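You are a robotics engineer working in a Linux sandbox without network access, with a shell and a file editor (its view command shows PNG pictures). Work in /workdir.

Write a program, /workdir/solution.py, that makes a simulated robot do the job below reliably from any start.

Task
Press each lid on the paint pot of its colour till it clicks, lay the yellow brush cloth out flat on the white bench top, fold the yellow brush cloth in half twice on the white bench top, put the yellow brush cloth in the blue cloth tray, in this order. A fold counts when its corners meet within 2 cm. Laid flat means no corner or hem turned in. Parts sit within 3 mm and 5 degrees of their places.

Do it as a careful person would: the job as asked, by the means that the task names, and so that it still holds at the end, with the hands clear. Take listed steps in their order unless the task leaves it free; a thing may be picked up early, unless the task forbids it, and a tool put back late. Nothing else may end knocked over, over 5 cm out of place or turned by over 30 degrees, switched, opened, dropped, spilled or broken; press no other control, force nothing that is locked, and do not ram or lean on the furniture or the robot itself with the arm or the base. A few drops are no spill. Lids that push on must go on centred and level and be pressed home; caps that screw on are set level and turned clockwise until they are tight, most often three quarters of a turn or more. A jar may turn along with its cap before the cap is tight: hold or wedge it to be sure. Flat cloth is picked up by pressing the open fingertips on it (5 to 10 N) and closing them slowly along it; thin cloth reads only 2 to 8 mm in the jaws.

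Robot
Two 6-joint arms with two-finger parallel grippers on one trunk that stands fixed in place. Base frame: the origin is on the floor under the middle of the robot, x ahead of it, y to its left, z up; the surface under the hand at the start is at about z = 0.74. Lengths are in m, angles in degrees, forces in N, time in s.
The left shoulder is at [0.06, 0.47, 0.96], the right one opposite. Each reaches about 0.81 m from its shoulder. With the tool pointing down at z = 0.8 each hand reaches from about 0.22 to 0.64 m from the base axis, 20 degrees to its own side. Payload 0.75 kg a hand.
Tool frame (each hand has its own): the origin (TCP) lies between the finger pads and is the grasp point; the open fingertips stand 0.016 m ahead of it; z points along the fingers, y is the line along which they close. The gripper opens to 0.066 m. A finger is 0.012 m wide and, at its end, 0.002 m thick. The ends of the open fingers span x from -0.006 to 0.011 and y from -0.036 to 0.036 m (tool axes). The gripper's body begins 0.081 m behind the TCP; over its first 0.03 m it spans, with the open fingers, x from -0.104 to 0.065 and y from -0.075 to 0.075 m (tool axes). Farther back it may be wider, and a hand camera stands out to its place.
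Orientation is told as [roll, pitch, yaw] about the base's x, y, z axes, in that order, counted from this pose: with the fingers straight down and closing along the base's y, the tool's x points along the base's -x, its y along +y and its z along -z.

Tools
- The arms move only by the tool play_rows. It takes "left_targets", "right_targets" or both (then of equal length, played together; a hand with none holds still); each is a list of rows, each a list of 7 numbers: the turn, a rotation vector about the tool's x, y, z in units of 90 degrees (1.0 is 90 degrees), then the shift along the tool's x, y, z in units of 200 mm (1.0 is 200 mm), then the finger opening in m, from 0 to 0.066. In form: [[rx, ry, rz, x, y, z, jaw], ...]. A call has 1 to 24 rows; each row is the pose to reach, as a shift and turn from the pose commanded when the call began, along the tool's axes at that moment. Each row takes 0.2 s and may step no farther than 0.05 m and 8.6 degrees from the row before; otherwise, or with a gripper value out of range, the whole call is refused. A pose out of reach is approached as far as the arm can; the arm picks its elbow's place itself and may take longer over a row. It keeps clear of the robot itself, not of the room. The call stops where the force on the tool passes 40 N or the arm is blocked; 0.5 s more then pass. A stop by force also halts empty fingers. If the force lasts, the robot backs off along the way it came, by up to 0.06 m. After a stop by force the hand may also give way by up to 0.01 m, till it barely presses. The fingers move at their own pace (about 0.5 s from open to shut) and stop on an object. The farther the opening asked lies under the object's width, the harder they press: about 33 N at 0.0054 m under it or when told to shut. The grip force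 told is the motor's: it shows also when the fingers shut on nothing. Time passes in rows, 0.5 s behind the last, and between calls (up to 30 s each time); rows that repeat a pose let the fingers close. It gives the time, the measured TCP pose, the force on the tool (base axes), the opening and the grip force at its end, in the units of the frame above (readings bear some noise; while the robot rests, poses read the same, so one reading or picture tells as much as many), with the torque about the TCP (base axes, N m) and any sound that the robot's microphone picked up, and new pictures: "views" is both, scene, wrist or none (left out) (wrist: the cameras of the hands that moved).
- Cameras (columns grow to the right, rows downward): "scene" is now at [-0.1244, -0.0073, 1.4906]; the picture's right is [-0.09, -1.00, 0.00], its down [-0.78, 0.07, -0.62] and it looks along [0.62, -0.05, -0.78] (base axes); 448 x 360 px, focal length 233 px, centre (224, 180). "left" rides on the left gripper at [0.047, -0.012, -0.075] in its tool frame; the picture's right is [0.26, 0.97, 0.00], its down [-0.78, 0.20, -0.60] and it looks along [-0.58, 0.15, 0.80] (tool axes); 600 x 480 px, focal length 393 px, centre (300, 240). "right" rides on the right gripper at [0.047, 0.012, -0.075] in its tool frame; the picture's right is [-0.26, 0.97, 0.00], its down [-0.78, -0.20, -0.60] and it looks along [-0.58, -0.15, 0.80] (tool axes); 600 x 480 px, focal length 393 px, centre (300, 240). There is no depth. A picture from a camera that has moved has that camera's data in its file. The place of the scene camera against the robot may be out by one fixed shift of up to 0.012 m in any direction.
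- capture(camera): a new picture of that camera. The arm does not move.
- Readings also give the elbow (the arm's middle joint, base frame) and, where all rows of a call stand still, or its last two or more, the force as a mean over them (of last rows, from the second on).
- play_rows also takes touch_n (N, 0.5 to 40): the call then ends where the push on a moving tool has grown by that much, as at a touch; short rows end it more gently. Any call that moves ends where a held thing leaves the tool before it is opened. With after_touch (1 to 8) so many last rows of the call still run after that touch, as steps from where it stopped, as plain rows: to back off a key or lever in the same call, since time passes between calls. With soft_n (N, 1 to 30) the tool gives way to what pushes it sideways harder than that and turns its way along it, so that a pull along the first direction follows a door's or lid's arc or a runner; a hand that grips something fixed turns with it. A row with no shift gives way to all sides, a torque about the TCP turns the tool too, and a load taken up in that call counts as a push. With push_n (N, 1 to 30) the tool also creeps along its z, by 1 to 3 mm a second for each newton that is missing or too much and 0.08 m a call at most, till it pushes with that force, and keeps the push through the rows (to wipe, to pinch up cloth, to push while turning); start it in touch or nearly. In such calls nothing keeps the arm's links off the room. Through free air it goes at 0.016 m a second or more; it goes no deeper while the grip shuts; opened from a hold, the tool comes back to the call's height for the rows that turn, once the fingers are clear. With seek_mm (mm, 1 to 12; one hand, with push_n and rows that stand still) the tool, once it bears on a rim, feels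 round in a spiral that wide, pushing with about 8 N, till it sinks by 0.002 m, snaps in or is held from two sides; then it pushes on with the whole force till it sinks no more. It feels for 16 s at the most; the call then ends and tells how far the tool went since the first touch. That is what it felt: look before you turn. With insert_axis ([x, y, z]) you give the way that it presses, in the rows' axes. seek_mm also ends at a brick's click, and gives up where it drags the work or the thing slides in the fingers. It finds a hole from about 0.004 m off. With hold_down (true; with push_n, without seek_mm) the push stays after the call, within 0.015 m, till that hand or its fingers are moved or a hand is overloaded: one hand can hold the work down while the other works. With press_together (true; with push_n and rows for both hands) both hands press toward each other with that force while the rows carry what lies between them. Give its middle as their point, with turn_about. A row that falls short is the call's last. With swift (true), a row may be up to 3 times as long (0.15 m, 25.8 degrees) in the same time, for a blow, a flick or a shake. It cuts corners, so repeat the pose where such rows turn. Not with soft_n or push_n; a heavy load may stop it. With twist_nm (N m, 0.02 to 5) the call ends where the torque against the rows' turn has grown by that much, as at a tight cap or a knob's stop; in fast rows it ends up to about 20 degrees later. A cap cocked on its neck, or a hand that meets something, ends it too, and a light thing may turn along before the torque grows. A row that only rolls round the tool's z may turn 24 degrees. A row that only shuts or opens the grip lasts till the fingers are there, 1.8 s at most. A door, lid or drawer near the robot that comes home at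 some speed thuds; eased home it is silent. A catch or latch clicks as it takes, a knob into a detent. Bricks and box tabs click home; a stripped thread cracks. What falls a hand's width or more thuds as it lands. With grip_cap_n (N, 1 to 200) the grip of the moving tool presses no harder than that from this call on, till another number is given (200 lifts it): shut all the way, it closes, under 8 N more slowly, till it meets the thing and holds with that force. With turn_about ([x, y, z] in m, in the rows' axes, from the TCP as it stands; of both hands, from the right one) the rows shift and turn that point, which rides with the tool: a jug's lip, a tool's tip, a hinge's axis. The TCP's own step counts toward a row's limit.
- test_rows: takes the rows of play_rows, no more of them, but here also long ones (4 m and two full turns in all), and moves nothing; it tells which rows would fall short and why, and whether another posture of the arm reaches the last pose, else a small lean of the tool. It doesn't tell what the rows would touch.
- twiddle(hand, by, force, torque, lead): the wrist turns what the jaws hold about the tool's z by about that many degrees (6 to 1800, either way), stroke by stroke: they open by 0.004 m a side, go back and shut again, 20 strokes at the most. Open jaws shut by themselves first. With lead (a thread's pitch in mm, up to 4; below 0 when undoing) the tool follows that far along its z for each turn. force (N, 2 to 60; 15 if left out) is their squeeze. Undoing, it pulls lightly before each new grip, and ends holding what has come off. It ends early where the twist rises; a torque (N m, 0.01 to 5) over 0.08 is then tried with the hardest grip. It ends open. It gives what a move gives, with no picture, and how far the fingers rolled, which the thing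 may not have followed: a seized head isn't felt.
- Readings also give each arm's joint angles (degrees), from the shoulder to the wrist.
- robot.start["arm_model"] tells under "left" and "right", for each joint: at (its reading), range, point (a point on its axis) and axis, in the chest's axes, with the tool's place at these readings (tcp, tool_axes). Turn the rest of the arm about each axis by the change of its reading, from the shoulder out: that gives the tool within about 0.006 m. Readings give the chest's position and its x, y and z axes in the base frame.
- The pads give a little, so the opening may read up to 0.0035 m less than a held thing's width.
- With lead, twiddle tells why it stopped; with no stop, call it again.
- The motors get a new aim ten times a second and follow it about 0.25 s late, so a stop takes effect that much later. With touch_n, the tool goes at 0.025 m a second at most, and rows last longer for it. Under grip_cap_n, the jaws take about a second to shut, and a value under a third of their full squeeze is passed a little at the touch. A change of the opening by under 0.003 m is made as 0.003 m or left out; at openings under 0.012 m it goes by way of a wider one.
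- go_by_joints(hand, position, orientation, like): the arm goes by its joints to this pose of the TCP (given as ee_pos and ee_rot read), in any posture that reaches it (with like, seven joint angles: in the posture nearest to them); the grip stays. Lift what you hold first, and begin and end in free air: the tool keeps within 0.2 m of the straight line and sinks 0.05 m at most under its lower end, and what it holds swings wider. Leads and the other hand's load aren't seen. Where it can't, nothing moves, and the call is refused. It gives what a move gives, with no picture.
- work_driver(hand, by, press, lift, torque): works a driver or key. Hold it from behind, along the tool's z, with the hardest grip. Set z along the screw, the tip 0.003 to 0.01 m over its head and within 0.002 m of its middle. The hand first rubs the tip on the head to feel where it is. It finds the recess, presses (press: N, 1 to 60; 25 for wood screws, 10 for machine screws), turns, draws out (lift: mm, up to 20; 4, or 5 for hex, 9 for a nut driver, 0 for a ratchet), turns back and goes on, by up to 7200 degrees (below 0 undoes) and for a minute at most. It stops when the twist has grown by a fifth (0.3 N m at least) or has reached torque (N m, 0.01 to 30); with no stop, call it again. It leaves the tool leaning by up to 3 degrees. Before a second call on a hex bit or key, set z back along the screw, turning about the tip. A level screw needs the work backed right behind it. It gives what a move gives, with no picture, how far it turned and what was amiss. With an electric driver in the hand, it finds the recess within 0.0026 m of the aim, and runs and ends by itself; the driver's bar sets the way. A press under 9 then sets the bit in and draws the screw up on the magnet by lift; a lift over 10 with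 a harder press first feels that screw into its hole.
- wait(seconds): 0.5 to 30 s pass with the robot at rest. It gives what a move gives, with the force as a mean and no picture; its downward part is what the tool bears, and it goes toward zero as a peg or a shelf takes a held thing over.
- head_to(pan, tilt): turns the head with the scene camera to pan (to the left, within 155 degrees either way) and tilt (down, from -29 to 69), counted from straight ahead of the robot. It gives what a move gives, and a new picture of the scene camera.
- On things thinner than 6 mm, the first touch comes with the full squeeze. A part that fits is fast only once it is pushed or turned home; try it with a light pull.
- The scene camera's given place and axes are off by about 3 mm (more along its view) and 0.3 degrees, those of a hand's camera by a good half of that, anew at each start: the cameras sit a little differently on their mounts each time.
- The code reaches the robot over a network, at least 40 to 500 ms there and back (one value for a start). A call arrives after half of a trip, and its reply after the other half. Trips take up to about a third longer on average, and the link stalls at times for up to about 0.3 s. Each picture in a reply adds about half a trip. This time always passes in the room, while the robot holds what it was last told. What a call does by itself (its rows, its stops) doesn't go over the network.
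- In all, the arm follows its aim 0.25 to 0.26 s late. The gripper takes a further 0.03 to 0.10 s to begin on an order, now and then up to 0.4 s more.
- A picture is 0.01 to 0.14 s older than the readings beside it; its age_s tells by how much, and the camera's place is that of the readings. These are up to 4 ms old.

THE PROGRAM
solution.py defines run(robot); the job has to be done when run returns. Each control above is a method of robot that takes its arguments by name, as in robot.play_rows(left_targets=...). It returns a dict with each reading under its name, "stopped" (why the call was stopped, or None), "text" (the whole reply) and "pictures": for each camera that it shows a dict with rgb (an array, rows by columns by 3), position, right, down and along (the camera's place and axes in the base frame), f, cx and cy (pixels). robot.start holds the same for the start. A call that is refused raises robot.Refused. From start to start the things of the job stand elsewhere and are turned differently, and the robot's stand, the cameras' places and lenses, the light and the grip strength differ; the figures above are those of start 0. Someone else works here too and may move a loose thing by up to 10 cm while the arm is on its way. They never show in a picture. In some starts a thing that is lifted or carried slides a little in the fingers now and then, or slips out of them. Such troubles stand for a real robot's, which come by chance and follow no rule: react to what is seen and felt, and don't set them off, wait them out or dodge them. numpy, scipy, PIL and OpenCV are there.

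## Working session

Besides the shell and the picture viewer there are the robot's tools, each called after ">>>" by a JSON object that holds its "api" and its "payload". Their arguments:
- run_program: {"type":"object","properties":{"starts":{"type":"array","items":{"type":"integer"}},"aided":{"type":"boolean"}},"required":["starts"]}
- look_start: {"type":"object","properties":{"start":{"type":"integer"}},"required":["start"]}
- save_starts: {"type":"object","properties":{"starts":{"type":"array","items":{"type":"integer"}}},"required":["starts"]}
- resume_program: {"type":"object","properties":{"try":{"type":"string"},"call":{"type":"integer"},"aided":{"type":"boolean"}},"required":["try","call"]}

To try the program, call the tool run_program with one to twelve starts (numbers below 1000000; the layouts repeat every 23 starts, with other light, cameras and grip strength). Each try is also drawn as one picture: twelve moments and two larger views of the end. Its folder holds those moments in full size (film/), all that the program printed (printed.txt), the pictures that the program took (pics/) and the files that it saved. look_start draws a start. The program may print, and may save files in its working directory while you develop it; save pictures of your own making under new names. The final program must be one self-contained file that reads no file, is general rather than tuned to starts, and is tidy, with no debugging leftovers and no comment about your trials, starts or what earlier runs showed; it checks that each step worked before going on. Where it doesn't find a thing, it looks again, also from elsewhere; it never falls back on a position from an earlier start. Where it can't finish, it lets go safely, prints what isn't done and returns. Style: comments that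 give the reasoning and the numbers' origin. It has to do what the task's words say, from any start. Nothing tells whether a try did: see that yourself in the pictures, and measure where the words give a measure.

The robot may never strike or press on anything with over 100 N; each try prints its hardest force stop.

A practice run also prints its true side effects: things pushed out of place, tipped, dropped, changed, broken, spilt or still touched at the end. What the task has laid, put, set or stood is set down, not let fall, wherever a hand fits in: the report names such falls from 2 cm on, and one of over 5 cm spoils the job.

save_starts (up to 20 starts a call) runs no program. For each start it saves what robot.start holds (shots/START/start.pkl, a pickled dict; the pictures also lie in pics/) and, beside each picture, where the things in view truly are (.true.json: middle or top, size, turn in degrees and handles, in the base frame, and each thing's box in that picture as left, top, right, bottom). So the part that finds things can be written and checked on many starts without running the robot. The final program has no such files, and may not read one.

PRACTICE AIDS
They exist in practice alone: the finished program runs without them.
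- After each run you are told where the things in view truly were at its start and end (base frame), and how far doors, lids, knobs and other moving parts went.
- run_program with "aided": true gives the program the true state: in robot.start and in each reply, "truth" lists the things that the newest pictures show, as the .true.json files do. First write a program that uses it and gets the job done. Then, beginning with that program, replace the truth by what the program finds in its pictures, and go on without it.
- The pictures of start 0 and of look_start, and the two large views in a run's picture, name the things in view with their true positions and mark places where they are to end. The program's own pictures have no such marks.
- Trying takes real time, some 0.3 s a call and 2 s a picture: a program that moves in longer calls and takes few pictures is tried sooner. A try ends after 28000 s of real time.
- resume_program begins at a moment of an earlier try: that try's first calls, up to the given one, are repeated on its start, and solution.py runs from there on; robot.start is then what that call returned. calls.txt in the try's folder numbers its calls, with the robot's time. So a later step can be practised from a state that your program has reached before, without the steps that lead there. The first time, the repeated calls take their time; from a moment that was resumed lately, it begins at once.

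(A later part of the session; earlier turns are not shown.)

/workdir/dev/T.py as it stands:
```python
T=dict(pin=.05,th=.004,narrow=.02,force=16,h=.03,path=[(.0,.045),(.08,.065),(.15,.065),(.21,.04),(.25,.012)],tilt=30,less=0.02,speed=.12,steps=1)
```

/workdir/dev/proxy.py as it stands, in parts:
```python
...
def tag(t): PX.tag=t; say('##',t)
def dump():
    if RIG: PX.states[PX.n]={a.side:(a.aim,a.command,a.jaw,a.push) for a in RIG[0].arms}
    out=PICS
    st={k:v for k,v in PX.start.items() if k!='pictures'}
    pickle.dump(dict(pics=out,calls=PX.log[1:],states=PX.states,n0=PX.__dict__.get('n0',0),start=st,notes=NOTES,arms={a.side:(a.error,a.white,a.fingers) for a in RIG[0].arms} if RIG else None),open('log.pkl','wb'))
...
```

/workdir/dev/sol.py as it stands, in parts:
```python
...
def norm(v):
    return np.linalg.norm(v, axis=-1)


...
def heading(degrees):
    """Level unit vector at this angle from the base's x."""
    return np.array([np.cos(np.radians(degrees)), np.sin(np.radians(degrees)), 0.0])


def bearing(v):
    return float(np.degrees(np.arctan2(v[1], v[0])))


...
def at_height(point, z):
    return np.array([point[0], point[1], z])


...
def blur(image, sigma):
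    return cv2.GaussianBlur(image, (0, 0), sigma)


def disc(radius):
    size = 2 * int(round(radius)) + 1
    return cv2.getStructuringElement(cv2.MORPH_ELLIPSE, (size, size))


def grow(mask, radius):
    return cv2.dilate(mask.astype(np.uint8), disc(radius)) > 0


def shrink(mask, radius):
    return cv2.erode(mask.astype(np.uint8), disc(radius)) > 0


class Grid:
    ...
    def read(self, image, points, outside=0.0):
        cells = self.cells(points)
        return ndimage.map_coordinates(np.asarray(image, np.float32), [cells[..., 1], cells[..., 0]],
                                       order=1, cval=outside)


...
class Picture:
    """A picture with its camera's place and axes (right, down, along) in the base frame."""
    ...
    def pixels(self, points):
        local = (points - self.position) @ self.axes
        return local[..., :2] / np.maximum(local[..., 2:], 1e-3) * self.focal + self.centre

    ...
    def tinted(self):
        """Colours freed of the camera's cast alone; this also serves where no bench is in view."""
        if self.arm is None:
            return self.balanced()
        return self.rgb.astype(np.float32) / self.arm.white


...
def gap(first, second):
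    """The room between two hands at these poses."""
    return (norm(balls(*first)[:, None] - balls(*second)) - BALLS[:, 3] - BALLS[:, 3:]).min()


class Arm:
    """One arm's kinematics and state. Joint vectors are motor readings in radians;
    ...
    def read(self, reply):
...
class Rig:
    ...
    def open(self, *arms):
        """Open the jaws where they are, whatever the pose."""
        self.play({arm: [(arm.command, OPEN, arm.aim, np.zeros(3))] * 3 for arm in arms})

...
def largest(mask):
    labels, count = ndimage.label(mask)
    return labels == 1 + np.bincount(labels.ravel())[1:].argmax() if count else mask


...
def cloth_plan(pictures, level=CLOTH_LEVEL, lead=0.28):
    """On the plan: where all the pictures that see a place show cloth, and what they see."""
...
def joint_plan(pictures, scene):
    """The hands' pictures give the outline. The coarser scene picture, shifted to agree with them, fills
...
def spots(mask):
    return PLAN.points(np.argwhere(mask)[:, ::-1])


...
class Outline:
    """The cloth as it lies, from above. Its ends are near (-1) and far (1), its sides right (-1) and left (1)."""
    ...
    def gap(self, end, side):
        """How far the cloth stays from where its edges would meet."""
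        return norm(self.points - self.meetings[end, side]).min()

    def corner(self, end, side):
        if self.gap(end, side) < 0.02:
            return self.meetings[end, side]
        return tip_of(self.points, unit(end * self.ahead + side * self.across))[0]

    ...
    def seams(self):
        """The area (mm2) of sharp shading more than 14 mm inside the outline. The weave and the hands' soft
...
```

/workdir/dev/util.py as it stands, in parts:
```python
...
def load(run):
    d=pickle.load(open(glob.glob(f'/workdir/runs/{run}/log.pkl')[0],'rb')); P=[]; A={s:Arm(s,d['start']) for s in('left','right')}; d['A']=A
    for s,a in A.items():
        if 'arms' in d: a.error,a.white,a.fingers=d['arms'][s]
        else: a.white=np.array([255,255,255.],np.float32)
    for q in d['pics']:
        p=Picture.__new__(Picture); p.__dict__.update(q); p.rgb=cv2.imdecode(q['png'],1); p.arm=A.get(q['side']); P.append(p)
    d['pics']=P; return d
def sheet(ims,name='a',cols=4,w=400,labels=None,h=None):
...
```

```bash
cd /workdir && python3 - <<'EOF'
import re
for s in (0,1,2,5,6,9,11,12,14,15,16,22):
    L=open(f'runs/053_start{s}/log.txt').read().split('\n')
    idx=[i for i,l in enumerate(L) if 'F1 turn_half_fold' in l]
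    for i in idx:
        out=[]
        for l in L[i:i+16]:
            l=re.sub(r'^\[.*?\] ','',l); l=re.sub(r' open 0.*','',l); l=re.sub(r'\s+',' ',l)
            if l.startswith(('PINCH','SETBACK')): out.append(l.replace('take_edge','')[:40])
            elif l.startswith('F1 turn'): out.append(l[18:].split(' z ')[0])
            elif l.startswith(('EDGE right')): out.append(l.split('up)')[1])
            elif l.startswith(' moved'): out.append(l)
            elif l.startswith('F2 fold_second'): out.append('=> '+l[15:].split(' at ')[0]); break
        print(s,' | '.join(out))
EOF
python3 - <<'EOF'
import json,glob
for s in range(23):
    f=sorted(glob.glob(f'/workdir/shots/{s}/**/*scene*.true.json',recursive=True))[0]; d=json.load(open(f)); T={t['name']:t for t in (d if isinstance(d,list) else d.get('things'))}
    b=T['white bench top']; t=T.get('cloth tray',{})
    print(s,'edge x %.3f'%(b['top'][0]-b['size'][1]/2),'y %.2f'%(b['top'][1]-b['size'][0]/2),b['yaw'],'tray yaw',(t.get('yaw',0)+180)%180-90,end=' ; ')
EOF
```

```text
0 L [4 2] R [ 3 12] | PINCH  [4.6, 3] |  [-18 -35 9] [-16 -26 -6] |  moved [-6 -1] [-6 0] [20 14] [33 21] | => [3 3] [-6 21] [-12 15] z [ 1 3 13 19] max 22/26
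0 L [-2 2] R [-3 2] | PINCH  [4.3, 6.2] |  [-18 -36 6] [-22 -37 -2] |  moved [-3 7] [-3 8] [28 9] [26 11] | => [-1 1] [0 3] [ 2 -6] z [ 1 3 5 16] max 9/16
1 L [-1 9] R [ 2 11] | PINCH  [5.7, 6.2] |  [ -4 -43 2] [ -6 -44 -6] |  moved [-3 5] [-5 5] [21 9] [31 7] | => [0 8] [-2 3] [-1 -3] z [ 1 3 15 13] max 11/15
1 L [-1 4] R [-1 11] | PINCH  [6.7, 11] |  [ -5 -41 20] [ -3 -37 -3] |  moved [-7 0] [-6 2] [20 9] [33 16] | => [-3 5] [-3 8] [-5 -8] z [ 2 3 7 20] max 16/21
2 L [6 1] R [-3 6] | SETBACK stopped in row 5 (right hand): t | PINCH  [4.8, 4.8] |  [-19 -35 -3] [-16 -40 -6] |  moved [-18 -1] [-18 0] [26 9] [36 8] | => [5 2] [-5 40] [-4 31] z [1 3 1 3] max 40/40
2 L [0 8] R [ 0 13] | SETBACK stopped in row 4 (right hand): t | PINCH  [12, 3.6] |  [-11 -29 24] [-24 -15 -6] |  moved [-14 1] [-15 1] [26 19] [25 33]
5 L [4 1] R [-2 8] | PINCH  [12.6, 3] |  [ -2 -41 35] [-20 -38 -4] |  moved [-8 2] [-7 5] [38 6] [28 11] | => [1 2] [-1 8] [-7 1] z [ 1 4 5 20] max 9/20
5 L [ 7 -6] R [-10 11] | PINCH  [4.4, 7.4] |  [-23 -34 10] [-22 -43 -3] |  moved [-7 4] [-5 6] [16 7] [28 10] | => [ 4 -3] [ 0 10] [4 1] z [ 1 4 3 10] max 14/14
6 L [1 0] R [2 4] | PINCH  [5.6, 6.8] |  [-17 -44 8] [-14 -41 -2] |  moved [-7 2] [-7 3] [20 8] [27 9] | => [1 2] [-1 9] [-3 -1] z [ 1 2 10 10] max 10/13
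9 L [-10 9] R [ 6 21] | PINCH  [6.2, 3.1] |  [ 14 -46 18] [ 8 -31 14] |  moved [-8 4] [-8 4] [31 7] [45 17] | => [-10 11] [1 3] [-6 2] z [1 4 4 6] max 15/15
9 L [-6 0] R [-1 5] | PINCH  [6, 6.9] |  [-11 -38 7] [ -9 -40 -2] |  moved [-1 4] [-2 4] [22 10] [29 9] | => [-3 0] [-6 5] [-3 -4] z [ 1 8 13 11] max 9/14
11 L [7 3] R [ 1 10] | PINCH  [4.8, 9.5] |  [ 1 -34 32] [-36 -38 -5] |  moved [-5 4] [-5 5] [33 22] [ 6 14] | => [8 3] [10 -1] [ -73 -130] z [ 1 2 6 10] max 157/157
11 L [0 1] R [-6 10] | PINCH  [4.8, 4.1] |  [ -3 -23 30] [-22 -35 -7] |  moved [-3 4] [-3 5] [29 25] [20 18] | => [3 1] [1 4] [ 3 -6] z [ 1 3 3 18] max 10/18
12 L [ 8 -3] R [-6 3] | PINCH  [4, 4.4] |  [ -7 -36 -2] [ -5 -42 -6] |  moved [-8 0] [-8 1] [27 10] [32 10] | => [ 8 -3] [-4 20] [-3 12] z [1 1 5 6] max 25/26
12 L [6 2] R [ 9 11] | PINCH  [6.6, 6.6] |  [-11 -47 11] [-11 -34 -2] |  moved [-9 2] [-7 4] [18 4] [29 9] | => [4 5] [7 5] [-3 -1] z [1 3 5 7] max 12/12
14 L [ 9 -11] R [-5 0] | PINCH  [3.1, 3.4] |  [ -6 -26 19] [ -4 -31 20] |  moved [-13 5] [-11 7] [33 26] [35 27] | => [ 8 -5] [-16 31] [-4 26] z [ 1 2 15 14] max 44/45
14 L [1 5] R [-3 8] | PINCH  [4.8, 6.2] |  [-14 -42 -5] [-15 -45 -9] |  moved [-9 2] [-9 3] [23 5] [31 6] | => [1 4] [-1 6] [2 1] z [ 3 6 14 12] max 6/13
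15 L [3 5] R [-5 9] | PINCH  [4.7, 6.2] |  [-12 -40 4] [-12 -41 -8] |  moved [-7 2] [-7 2] [19 5] [28 10] | => [5 4] [5 8] [ 5 -2] z [ 1 4 7 15] max 10/15
15 L [1 3] R [-3 4] | PINCH  [6.5, 6.5] |  [-17 -35 -4] [-13 -40 -7] |  moved [-7 2] [-7 3] [17 10] [25 8] | => [3 4] [ 2 10] [3 2] z [1 3 4 7] max 10/10
16 L [3 3] R [-6 5] | PINCH  [9.9, 6.1] |  [ -5 -39 4] [ -6 -43 -6] |  moved [-5 3] [-5 3] [29 8] [33 10] | => [4 3] [-3 4] [ 5 -4] z [ 1 3 14 9] max 11/14
16 L [1 6] R [-3 7] | PINCH  [4.6, 6.1] |  [-12 -36 11] [ -3 -41 -4] |  moved [-5 6] [-5 6] [18 8] [34 8] | => [2 6] [5 8] [5 1] z [ 1 3 3 12] max 9/12
22 L [ 8 -9] R [3 0] | PINCH  [3.6, 6.6] |  [-14 -47 14] [ -9 -42 -3] |  moved [-10 -1] [-9 -1] [22 5] [26 7] | => [ 8 -4] [14 8] [4 0] z [1 1 1 9] max 16/16
0 edge x 0.210 y -0.86 -90.0 tray yaw -26.0 ; 1 edge x 0.210 y -0.86 -90.0 tray yaw -13.0 ; 2 edge x 0.210 y -0.86 -90.0 tray yaw 12.0 ; 3 edge x 0.210 y -0.86 -90.0 tray yaw -13.0 ; 4 edge x 0.210 y -0.86 -90.0 tray yaw 1.0 ; 5 edge x 0.210 y -0.86 -90.0 tray yaw 0.0 ; 6 edge x 0.210 y -0.86 -90.0 tray yaw 24.0 ; 7 edge x 0.210 y -0.86 -90.0 tray yaw -21.0 ; 8 edge x 0.210 y -0.86 -90.0 tray yaw 15.0 ; 9 edge x 0.210 y -0.86 -90.0 tray yaw 5.0 ; 10 edge x 0.210 y -0.86 -90.0 tray yaw -2.0 ; 11 edge x 0.210 y -0.86 -90.0 tray yaw -3.0 ; 12 edge x 0.210 y -0.86 -90.0 tray yaw 7.0 ; 13 edge x 0.210 y -0.86 -90.0 tray yaw 26.0 ; 14 edge x 0.210 y -0.86 -90.0 tray yaw -14.0 ; 15 edge x 0.210 y -0.86 -90.0 tray yaw -10.0 ; 16 edge x 0.210 y -0.86 -90.0 tray yaw -14.0 ; 17 edge x 0.210 y -0.86 -90.0 tray yaw 7.0 ; 18 edge x 0.210 y -0.86 -90.0 tray yaw 21.0 ; 19 edge x 0.210 y -0.86 -90.0 tray yaw 10.0 ; 20 edge x 0.210 y -0.81 -90.0 tray yaw 5.0 ; 21 edge x 0.210 y -0.86 -90.0 tray yaw 20.0 ; 22 edge x 0.210 y -0.86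 -90.0 tray yaw -3.0 ; 
```

```bash
cd /workdir/dev && cat > w1.py <<'EOF'
# collect close-ups and looks of folded packets into one small pickle
from util import *
import sys,os
out=[]
for run in sys.argv[1:]:
  for f in sorted(glob.glob(f'/workdir/runs/{run}_start*/log.pkl')):
    r=f.split('/')[-2]; d=pickle.load(open(f,'rb')); P=d['pics']
    for i,p in enumerate(P):
        t=p['tag'].split(':')[0]
        if t in('fold_second','turn_to_tray') and p['side']=='left': out.append(dict(run=r,kind=t,pics=P[i:i+3],arms=d['arms'],start={k:v for k,v in d['start'].items() if k not in('pictures','text','truth')}))
        if t.startswith('above'): out.append(dict(run=r,kind=t,pics=[q for q in P[i:i+3] if q['tag'][-4:]==t[-4:]],arms=d['arms'],start={k:v for k,v in d['start'].items() if k not in('pictures','text','truth')}))
    del d
pickle.dump(out,open('ver_%s.pkl'%'_'.join(sys.argv[1:]),'wb')); print(len(out))
EOF
python3 w1.py 047 053; cat > w2.py <<'EOF'
from util import *
def samples(*files,kind='.*'):
  for f in files:
    for s in pickle.load(open(f,'rb')):
        if not re.fullmatch(kind,s['kind']): continue
        A={k:Arm(k,s['start']) for k in('left','right')}
        for k,a in A.items(): a.error,a.white,a.fingers=s['arms'][k]
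        P=[]
        for q in s['pics']:
            p=Picture.__new__(Picture); p.__dict__.update(q); p.rgb=cv2.imdecode(q['png'],1); p.arm=A.get(q['side']); P.append(p)
        t=next((p.truth['yellow brush cloth'] for p in P[::-1] if 'yellow brush cloth' in p.truth),None)
        if t is None: continue
        o=np.array(t['own_corners']); s.update(P=P,own=o,d3=norm(o[:,None]-o).max()*1000,d2=norm((o[:,None]-o)[...,:2]).max()*1000,centre=np.array(t['centre'])); yield s
if __name__=='__main__':
  for s in sorted(samples('ver_047_053.pkl',kind='fold_second'),key=lambda s:s['d2']):
    P=s['P']; o=Outline(joint_plan(P[:2],P[2]),P[:2]); m=o.meetings; c=s['own']
    print(s['run'],'true %.0f/%.0f'%(s['d2'],s['d3']),'span %.0f %.0f'%tuple(np.ptp(c@np.array([o.ahead,o.across]).T,axis=0)*1000),'size',(o.size*1000).round(),'K-end width %.0f C-end %.0f  open len %.0f fold len %.0f'%tuple(1000*norm(m[a]-m[b]) for a,b in(((1,-1),(-1,-1)),((1,1),(-1,1)),((1,1),(1,-1)),((-1,1),(-1,-1)))),'gapK %.0f'%(o.gap(1,-1)*1000),'seams',o.seams())
EOF
python3 w2.py
```

```text
108
053_start14 true 6/13 span 6 3 size [153. 210.] K-end width 160 C-end 146  open len 210 fold len 210 gapK 9 seams 0
047_start21 true 8/13 span 7 6 size [148. 208.] K-end width 148 C-end 148  open len 208 fold len 208 gapK 5 seams 0
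053_start9 true 9/14 span 8 6 size [149. 207.] K-end width 151 C-end 148  open len 206 fold len 208 gapK 8 seams 0
053_start16 true 9/12 span 8 5 size [152. 207.] K-end width 157 C-end 147  open len 207 fold len 208 gapK 4 seams 0
053_start5 true 9/20 span 8 8 size [149. 207.] K-end width 152 C-end 146  open len 207 fold len 207 gapK 5 seams 12
053_start0 true 9/16 span 9 4 size [148. 210.] K-end width 150 C-end 146  open len 213 fold len 208 gapK 9 seams 0
053_start15 true 10/15 span 10 5 size [152. 208.] K-end width 157 C-end 148  open len 208 fold len 208 gapK 5 seams 2
053_start15 true 10/10 span 10 3 size [154. 207.] K-end width 155 C-end 153  open len 207 fold len 207 gapK 6 seams 8
053_start6 true 10/13 span 10 4 size [151. 207.] K-end width 154 C-end 148  open len 207 fold len 207 gapK 8 seams 0
053_start11 true 10/18 span 10 3 size [151. 208.] K-end width 152 C-end 151  open len 208 fold len 208 gapK 4 seams 0
053_start1 true 11/15 span 11 2 size [151. 207.] K-end width 154 C-end 149  open len 205 fold len 209 gapK 3 seams 0
053_start16 true 11/14 span 9 7 size [150. 210.] K-end width 152 C-end 148  open len 206 fold len 214 gapK 8 seams 3
053_start12 true 12/12 span 7 10 size [153. 210.] K-end width 158 C-end 148  open len 215 fold len 205 gapK 4 seams 0
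047_start3 true 13/14 span 10 9 size [151. 209.] K-end width 153 C-end 150  open len 209 fold len 209 gapK 8 seams 5
047_start8 true 13/13 span 11 8 size [150. 210.] K-end width 155 C-end 146  open len 207 fold len 212 gapK 11 seams 65
047_start20 true 13/21 span 13 5 size [152. 209.] K-end width 156 C-end 149  open len 209 fold len 209 gapK 9 seams 40
053_start5 true 14/14 span 13 4 size [147. 207.] K-end width 147 C-end 146  open len 207 fold len 207 gapK 4 seams 164
053_start9 true 15/15 span 11 12 size [147. 210.] K-end width 148 C-end 145  open len 209 fold len 211 gapK 4 seams 102
047_start1 true 15/15 span 9 12 size [150. 207.] K-end width 152 C-end 147  open len 208 fold len 207 gapK 10 seams 0
047_start5 true 16/16 span 8 13 size [151. 208.] K-end width 156 C-end 146  open len 206 fold len 210 gapK 8 seams 6
053_start22 true 16/16 span 12 13 size [148. 209.] K-end width 153 C-end 143  open len 214 fold len 204 gapK 6 seams 57
053_start1 true 16/21 span 16 5 size [153. 208.] K-end width 153 C-end 154  open len 206 fold len 210 gapK 4 seams 111
053_start0 true 22/26 span 21 15 size [147. 208.] K-end width 148 C-end 146  open len 208 fold len 208 gapK 15 seams 72
047_start11 true 24/25 span 24 5 size [151. 206.] K-end width 154 C-end 148  open len 205 fold len 208 gapK 3 seams 16
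053_start12 true 25/26 span 22 12 size [148. 208.] K-end width 149 C-end 147  open len 208 fold len 208 gapK 13 seams 70
053_start2 true 40/40 span 40 10 size [158. 209.] K-end width 162 C-end 155  open len 206 fold len 211 gapK 9 seams 0
053_start14 true 44/45 span 36 25 size [142. 209.] K-end width 146 C-end 138  open len 209 fold len 210 gapK 14 seams 936
053_start11 true 157/157 span 139 75 size [151. 205.] K-end width 156 C-end 146  open len 203 fold len 208 gapK 4 seams 3823
```

```bash
cd /workdir/dev && cat > w3.py <<'EOF'
from w2 import *
import sys
S=sorted(samples(sys.argv[1],kind=sys.argv[2]),key=lambda s:-s['d2']); a,b=map(int,sys.argv[3:5]); ims=[];lab=[]
print(len(S),[round(s['d2']) for s in S])
for s in S[a:b]:
    row=[]
    for p in s['P']:
        uv=p.pixels(s['own']); u,v=uv.mean(0).astype(int); im=np.pad(p.rgb,((200,200),(200,200),(0,0)))[max(0,v+200-75):v+200+75,max(0,u+200-100):u+200+100]
        im=cv2.resize(im,(400,300),interpolation=cv2.INTER_CUBIC) if im.size else np.zeros((300,400,3),np.uint8)
        for q in (uv-[u-100,v-75]+.5)*2: cv2.circle(im,tuple(int(x) for x in q),2,(255,0,0),-1)
        row.append(im); lab.append('%s %s %.0f/%.0f'%(s['run'][:3]+s['run'][9:],p.tag[:5],s['d2'],s['d3']))
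    while len(row)<3: row.append(np.zeros((300,400,3),np.uint8)); lab.append('')
    ims+=row
sheet(ims,'a',6,320,lab)
EOF
python3 w3.py ver_047_053.pkl abovebench 0 10
```

```text
27 [47, 40, 25, 22, 18, 16, 15, 14, 14, 14, 14, 13, 12, 11, 11, 10, 10, 10, 9, 9, 9, 9, 9, 9, 8, 8, 7]
```

View /workdir/dev/a.png

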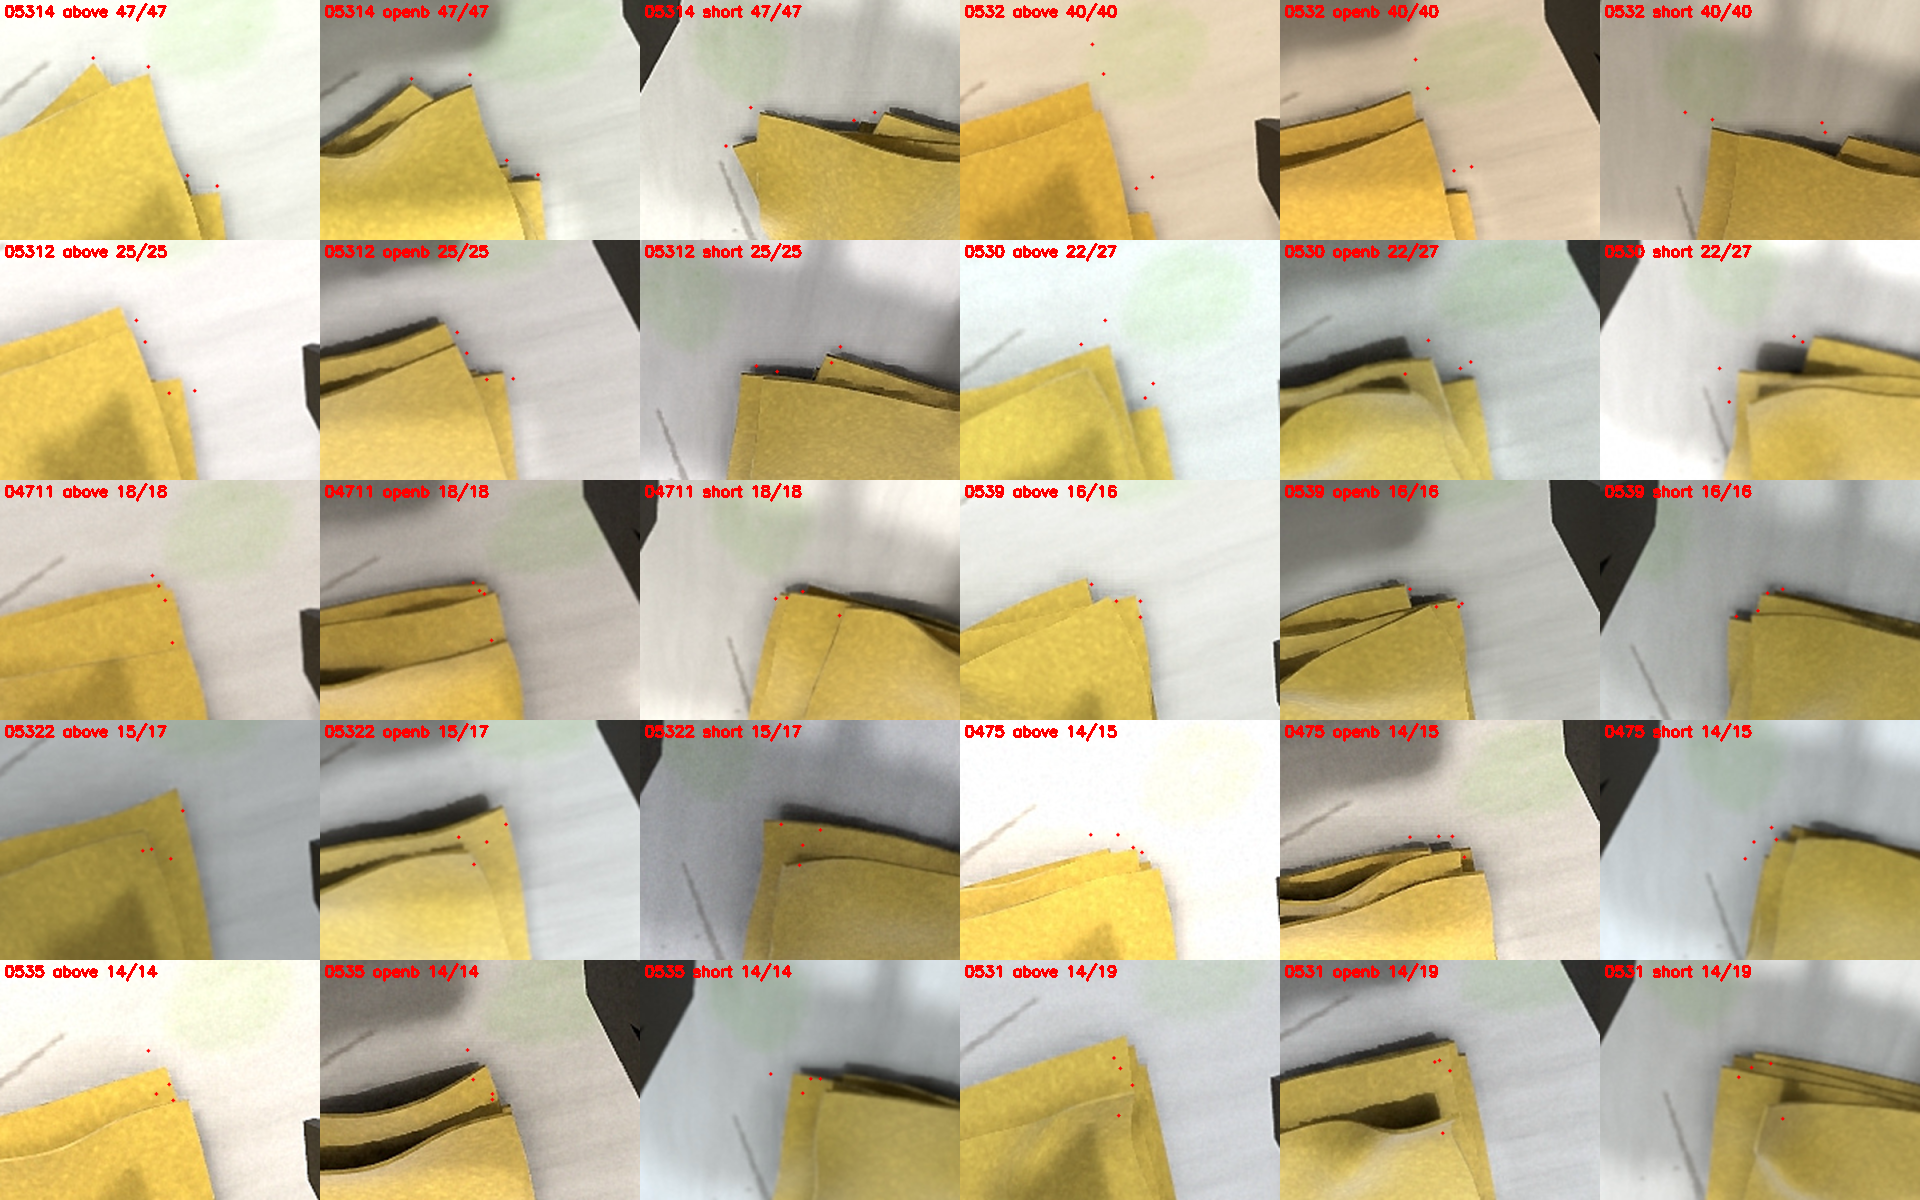

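```bash
cd /workdir/dev && cat > w4.py <<'EOF'
from w2 import *
import sys
STEP=.0004
def corners_in(picture,corner,ways,dbg=None,T1=.010,RAY=.006):
    reach=np.arange(-.07,.025,STEP)
    places=at_height(corner,corner[2])+reach[:,None,None]*ways[0]+reach[:,None]*ways[1]
    red,green,blue=cv2.remap(picture.tinted(),picture.pixels(places).astype(np.float32),None,cv2.INTER_LINEAR,borderMode=cv2.BORDER_REPLICATE).transpose(2,0,1)
    yellow=blur((np.minimum(red,green)-blue)/(np.maximum(red,green)+.03),1.2)
    cloth=ndimage.binary_fill_holes(largest(shrink(yellow>.5*np.percentile(yellow[:100,:100],50),1))); cloth=grow(cloth,1)
    circle=disc(.0028/STEP).astype(np.float32)
    share=np.where(cloth,cv2.filter2D(cloth.astype(np.float32),-1,circle/circle.sum()),1)
    tips=(share==ndimage.minimum_filter(share,9))&(share<.385)
    light=np.log(red+green+.05)
    hems=[]
    for axis in (0,1):
        g=ndimage.gaussian_filter(light,np.roll([1.3,3.5],axis),np.roll([1,0],axis))
        h=ndimage.gaussian_filter(light,np.roll([1.3,3.5],axis),np.roll([2,0],axis))
        e=np.hypot(g*.5,1.5*h)
        noise=np.median(e[:110,:110][shrink(cloth,8)[:110,:110]]) if shrink(cloth,8)[:110,:110].any() else 0
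        E=((e>max(T1*.3,4*noise))&cloth)|(cloth&~ndimage.binary_erosion(cloth,np.ones(np.roll([5,1],axis)),border_value=1)&(abs(ndimage.gaussian_filter(cloth*1.,2,np.roll([1,0],axis)))>.13))
        E=ndimage.maximum_filter1d(E,3,axis); n=int(RAY/STEP)|1
        hems.append(ndimage.minimum_filter1d(E,n,1-axis,origin=n//2))
    meet=hems[0]&hems[1]
    lab,n=ndimage.label(meet); pts=[ndimage.center_of_mass(lab==k+1) for k in range(n)]
    found=np.array(pts+list(np.argwhere(tips))).reshape(-1,2)
    found=found[(found.min(1)>25)]
    if dbg is not None:
        im=np.dstack([red,green,blue])*200; v=im.copy(); v[hems[0]]*=[1,.5,1]; v[hems[1]]*=[.5,1,1]
        v=cv2.resize(v.astype(np.float32),None,fx=2,fy=2)
        for q in found: cv2.circle(v,(int(q[1]*2),int(q[0]*2)),4,(0,0,255),-1)
        dbg.append((v,(reach[0],places)))
    return found*STEP
def frame(s):
    # packet frame from truth: diagonal from the centre, sides from the picture's minAreaRect
    p=s['P'][0]; k=s['own'].mean(0); m=largest(cloth_plan([p],k[2])[0]); pts=spots(m); pts=pts[norm((pts-k)[:,:2])<.09]
    d=bearing(k-s['centre']); best=min(np.arange(d-65,d-25,1.),key=lambda a:np.ptp(pts@heading(a))*np.ptp(pts@heading(a+90))*0+(np.percentile(pts@heading(a),99)-pts@heading(a)).mean()+(np.percentile(pts@heading(a+90),99)-pts@heading(a+90)).mean())
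    u,v=heading(best),heading(best+90); c=(pts@u).max()*u+(pts@v).max()*v; return at_height(c,s['own'][:,2].min()+.004),(u,v)
if __name__=='__main__':
  S=sorted(samples(sys.argv[1],kind=sys.argv[2]),key=lambda s:-s['d2']); ims=[];lab=[]
  for s in S:
    if s['d2']>70: continue
    c,w=frame(s); r=[]
    for p in s['P'][:1]:
        D=[]; f=corners_in(p,c,w,D); sp=norm(f[:,None]-f).max()*1000 if len(f) else -1; r.append(round(sp))
        ims.append(D[0][0]); lab.append('%s %.0f/%.0f est %.0f'%(s['run'][:3]+s['run'][9:],s['d2'],s['d3'],sp))
    print('%.0f/%.0f'%(s['d2'],s['d3']),r,end='; ')
  sheet(ims[:28],'a',7,270,lab)
EOF
python3 w4.py ver_047_053.pkl abovebench
```

```text
47/47 [47]; 40/40 [39]; 25/25 [25]; 22/27 [21]; 18/18 [-1]; 16/16 [14]; 15/17 [1]; 14/15 [0]; 14/14 [10]; 14/19 [1]; 14/14 [11]; 13/13 [11]; 12/21 [6]; 11/13 [5]; 11/12 [0]; 10/13 [1]; 10/13 [9]; 10/13 [6]; 9/17 [-1]; 9/18 [-1]; 9/10 [0]; 9/20 [1]; 9/13 [1]; 9/12 [1]; 8/13 [9]; 8/13 [0]; 7/13 [0]; 
```

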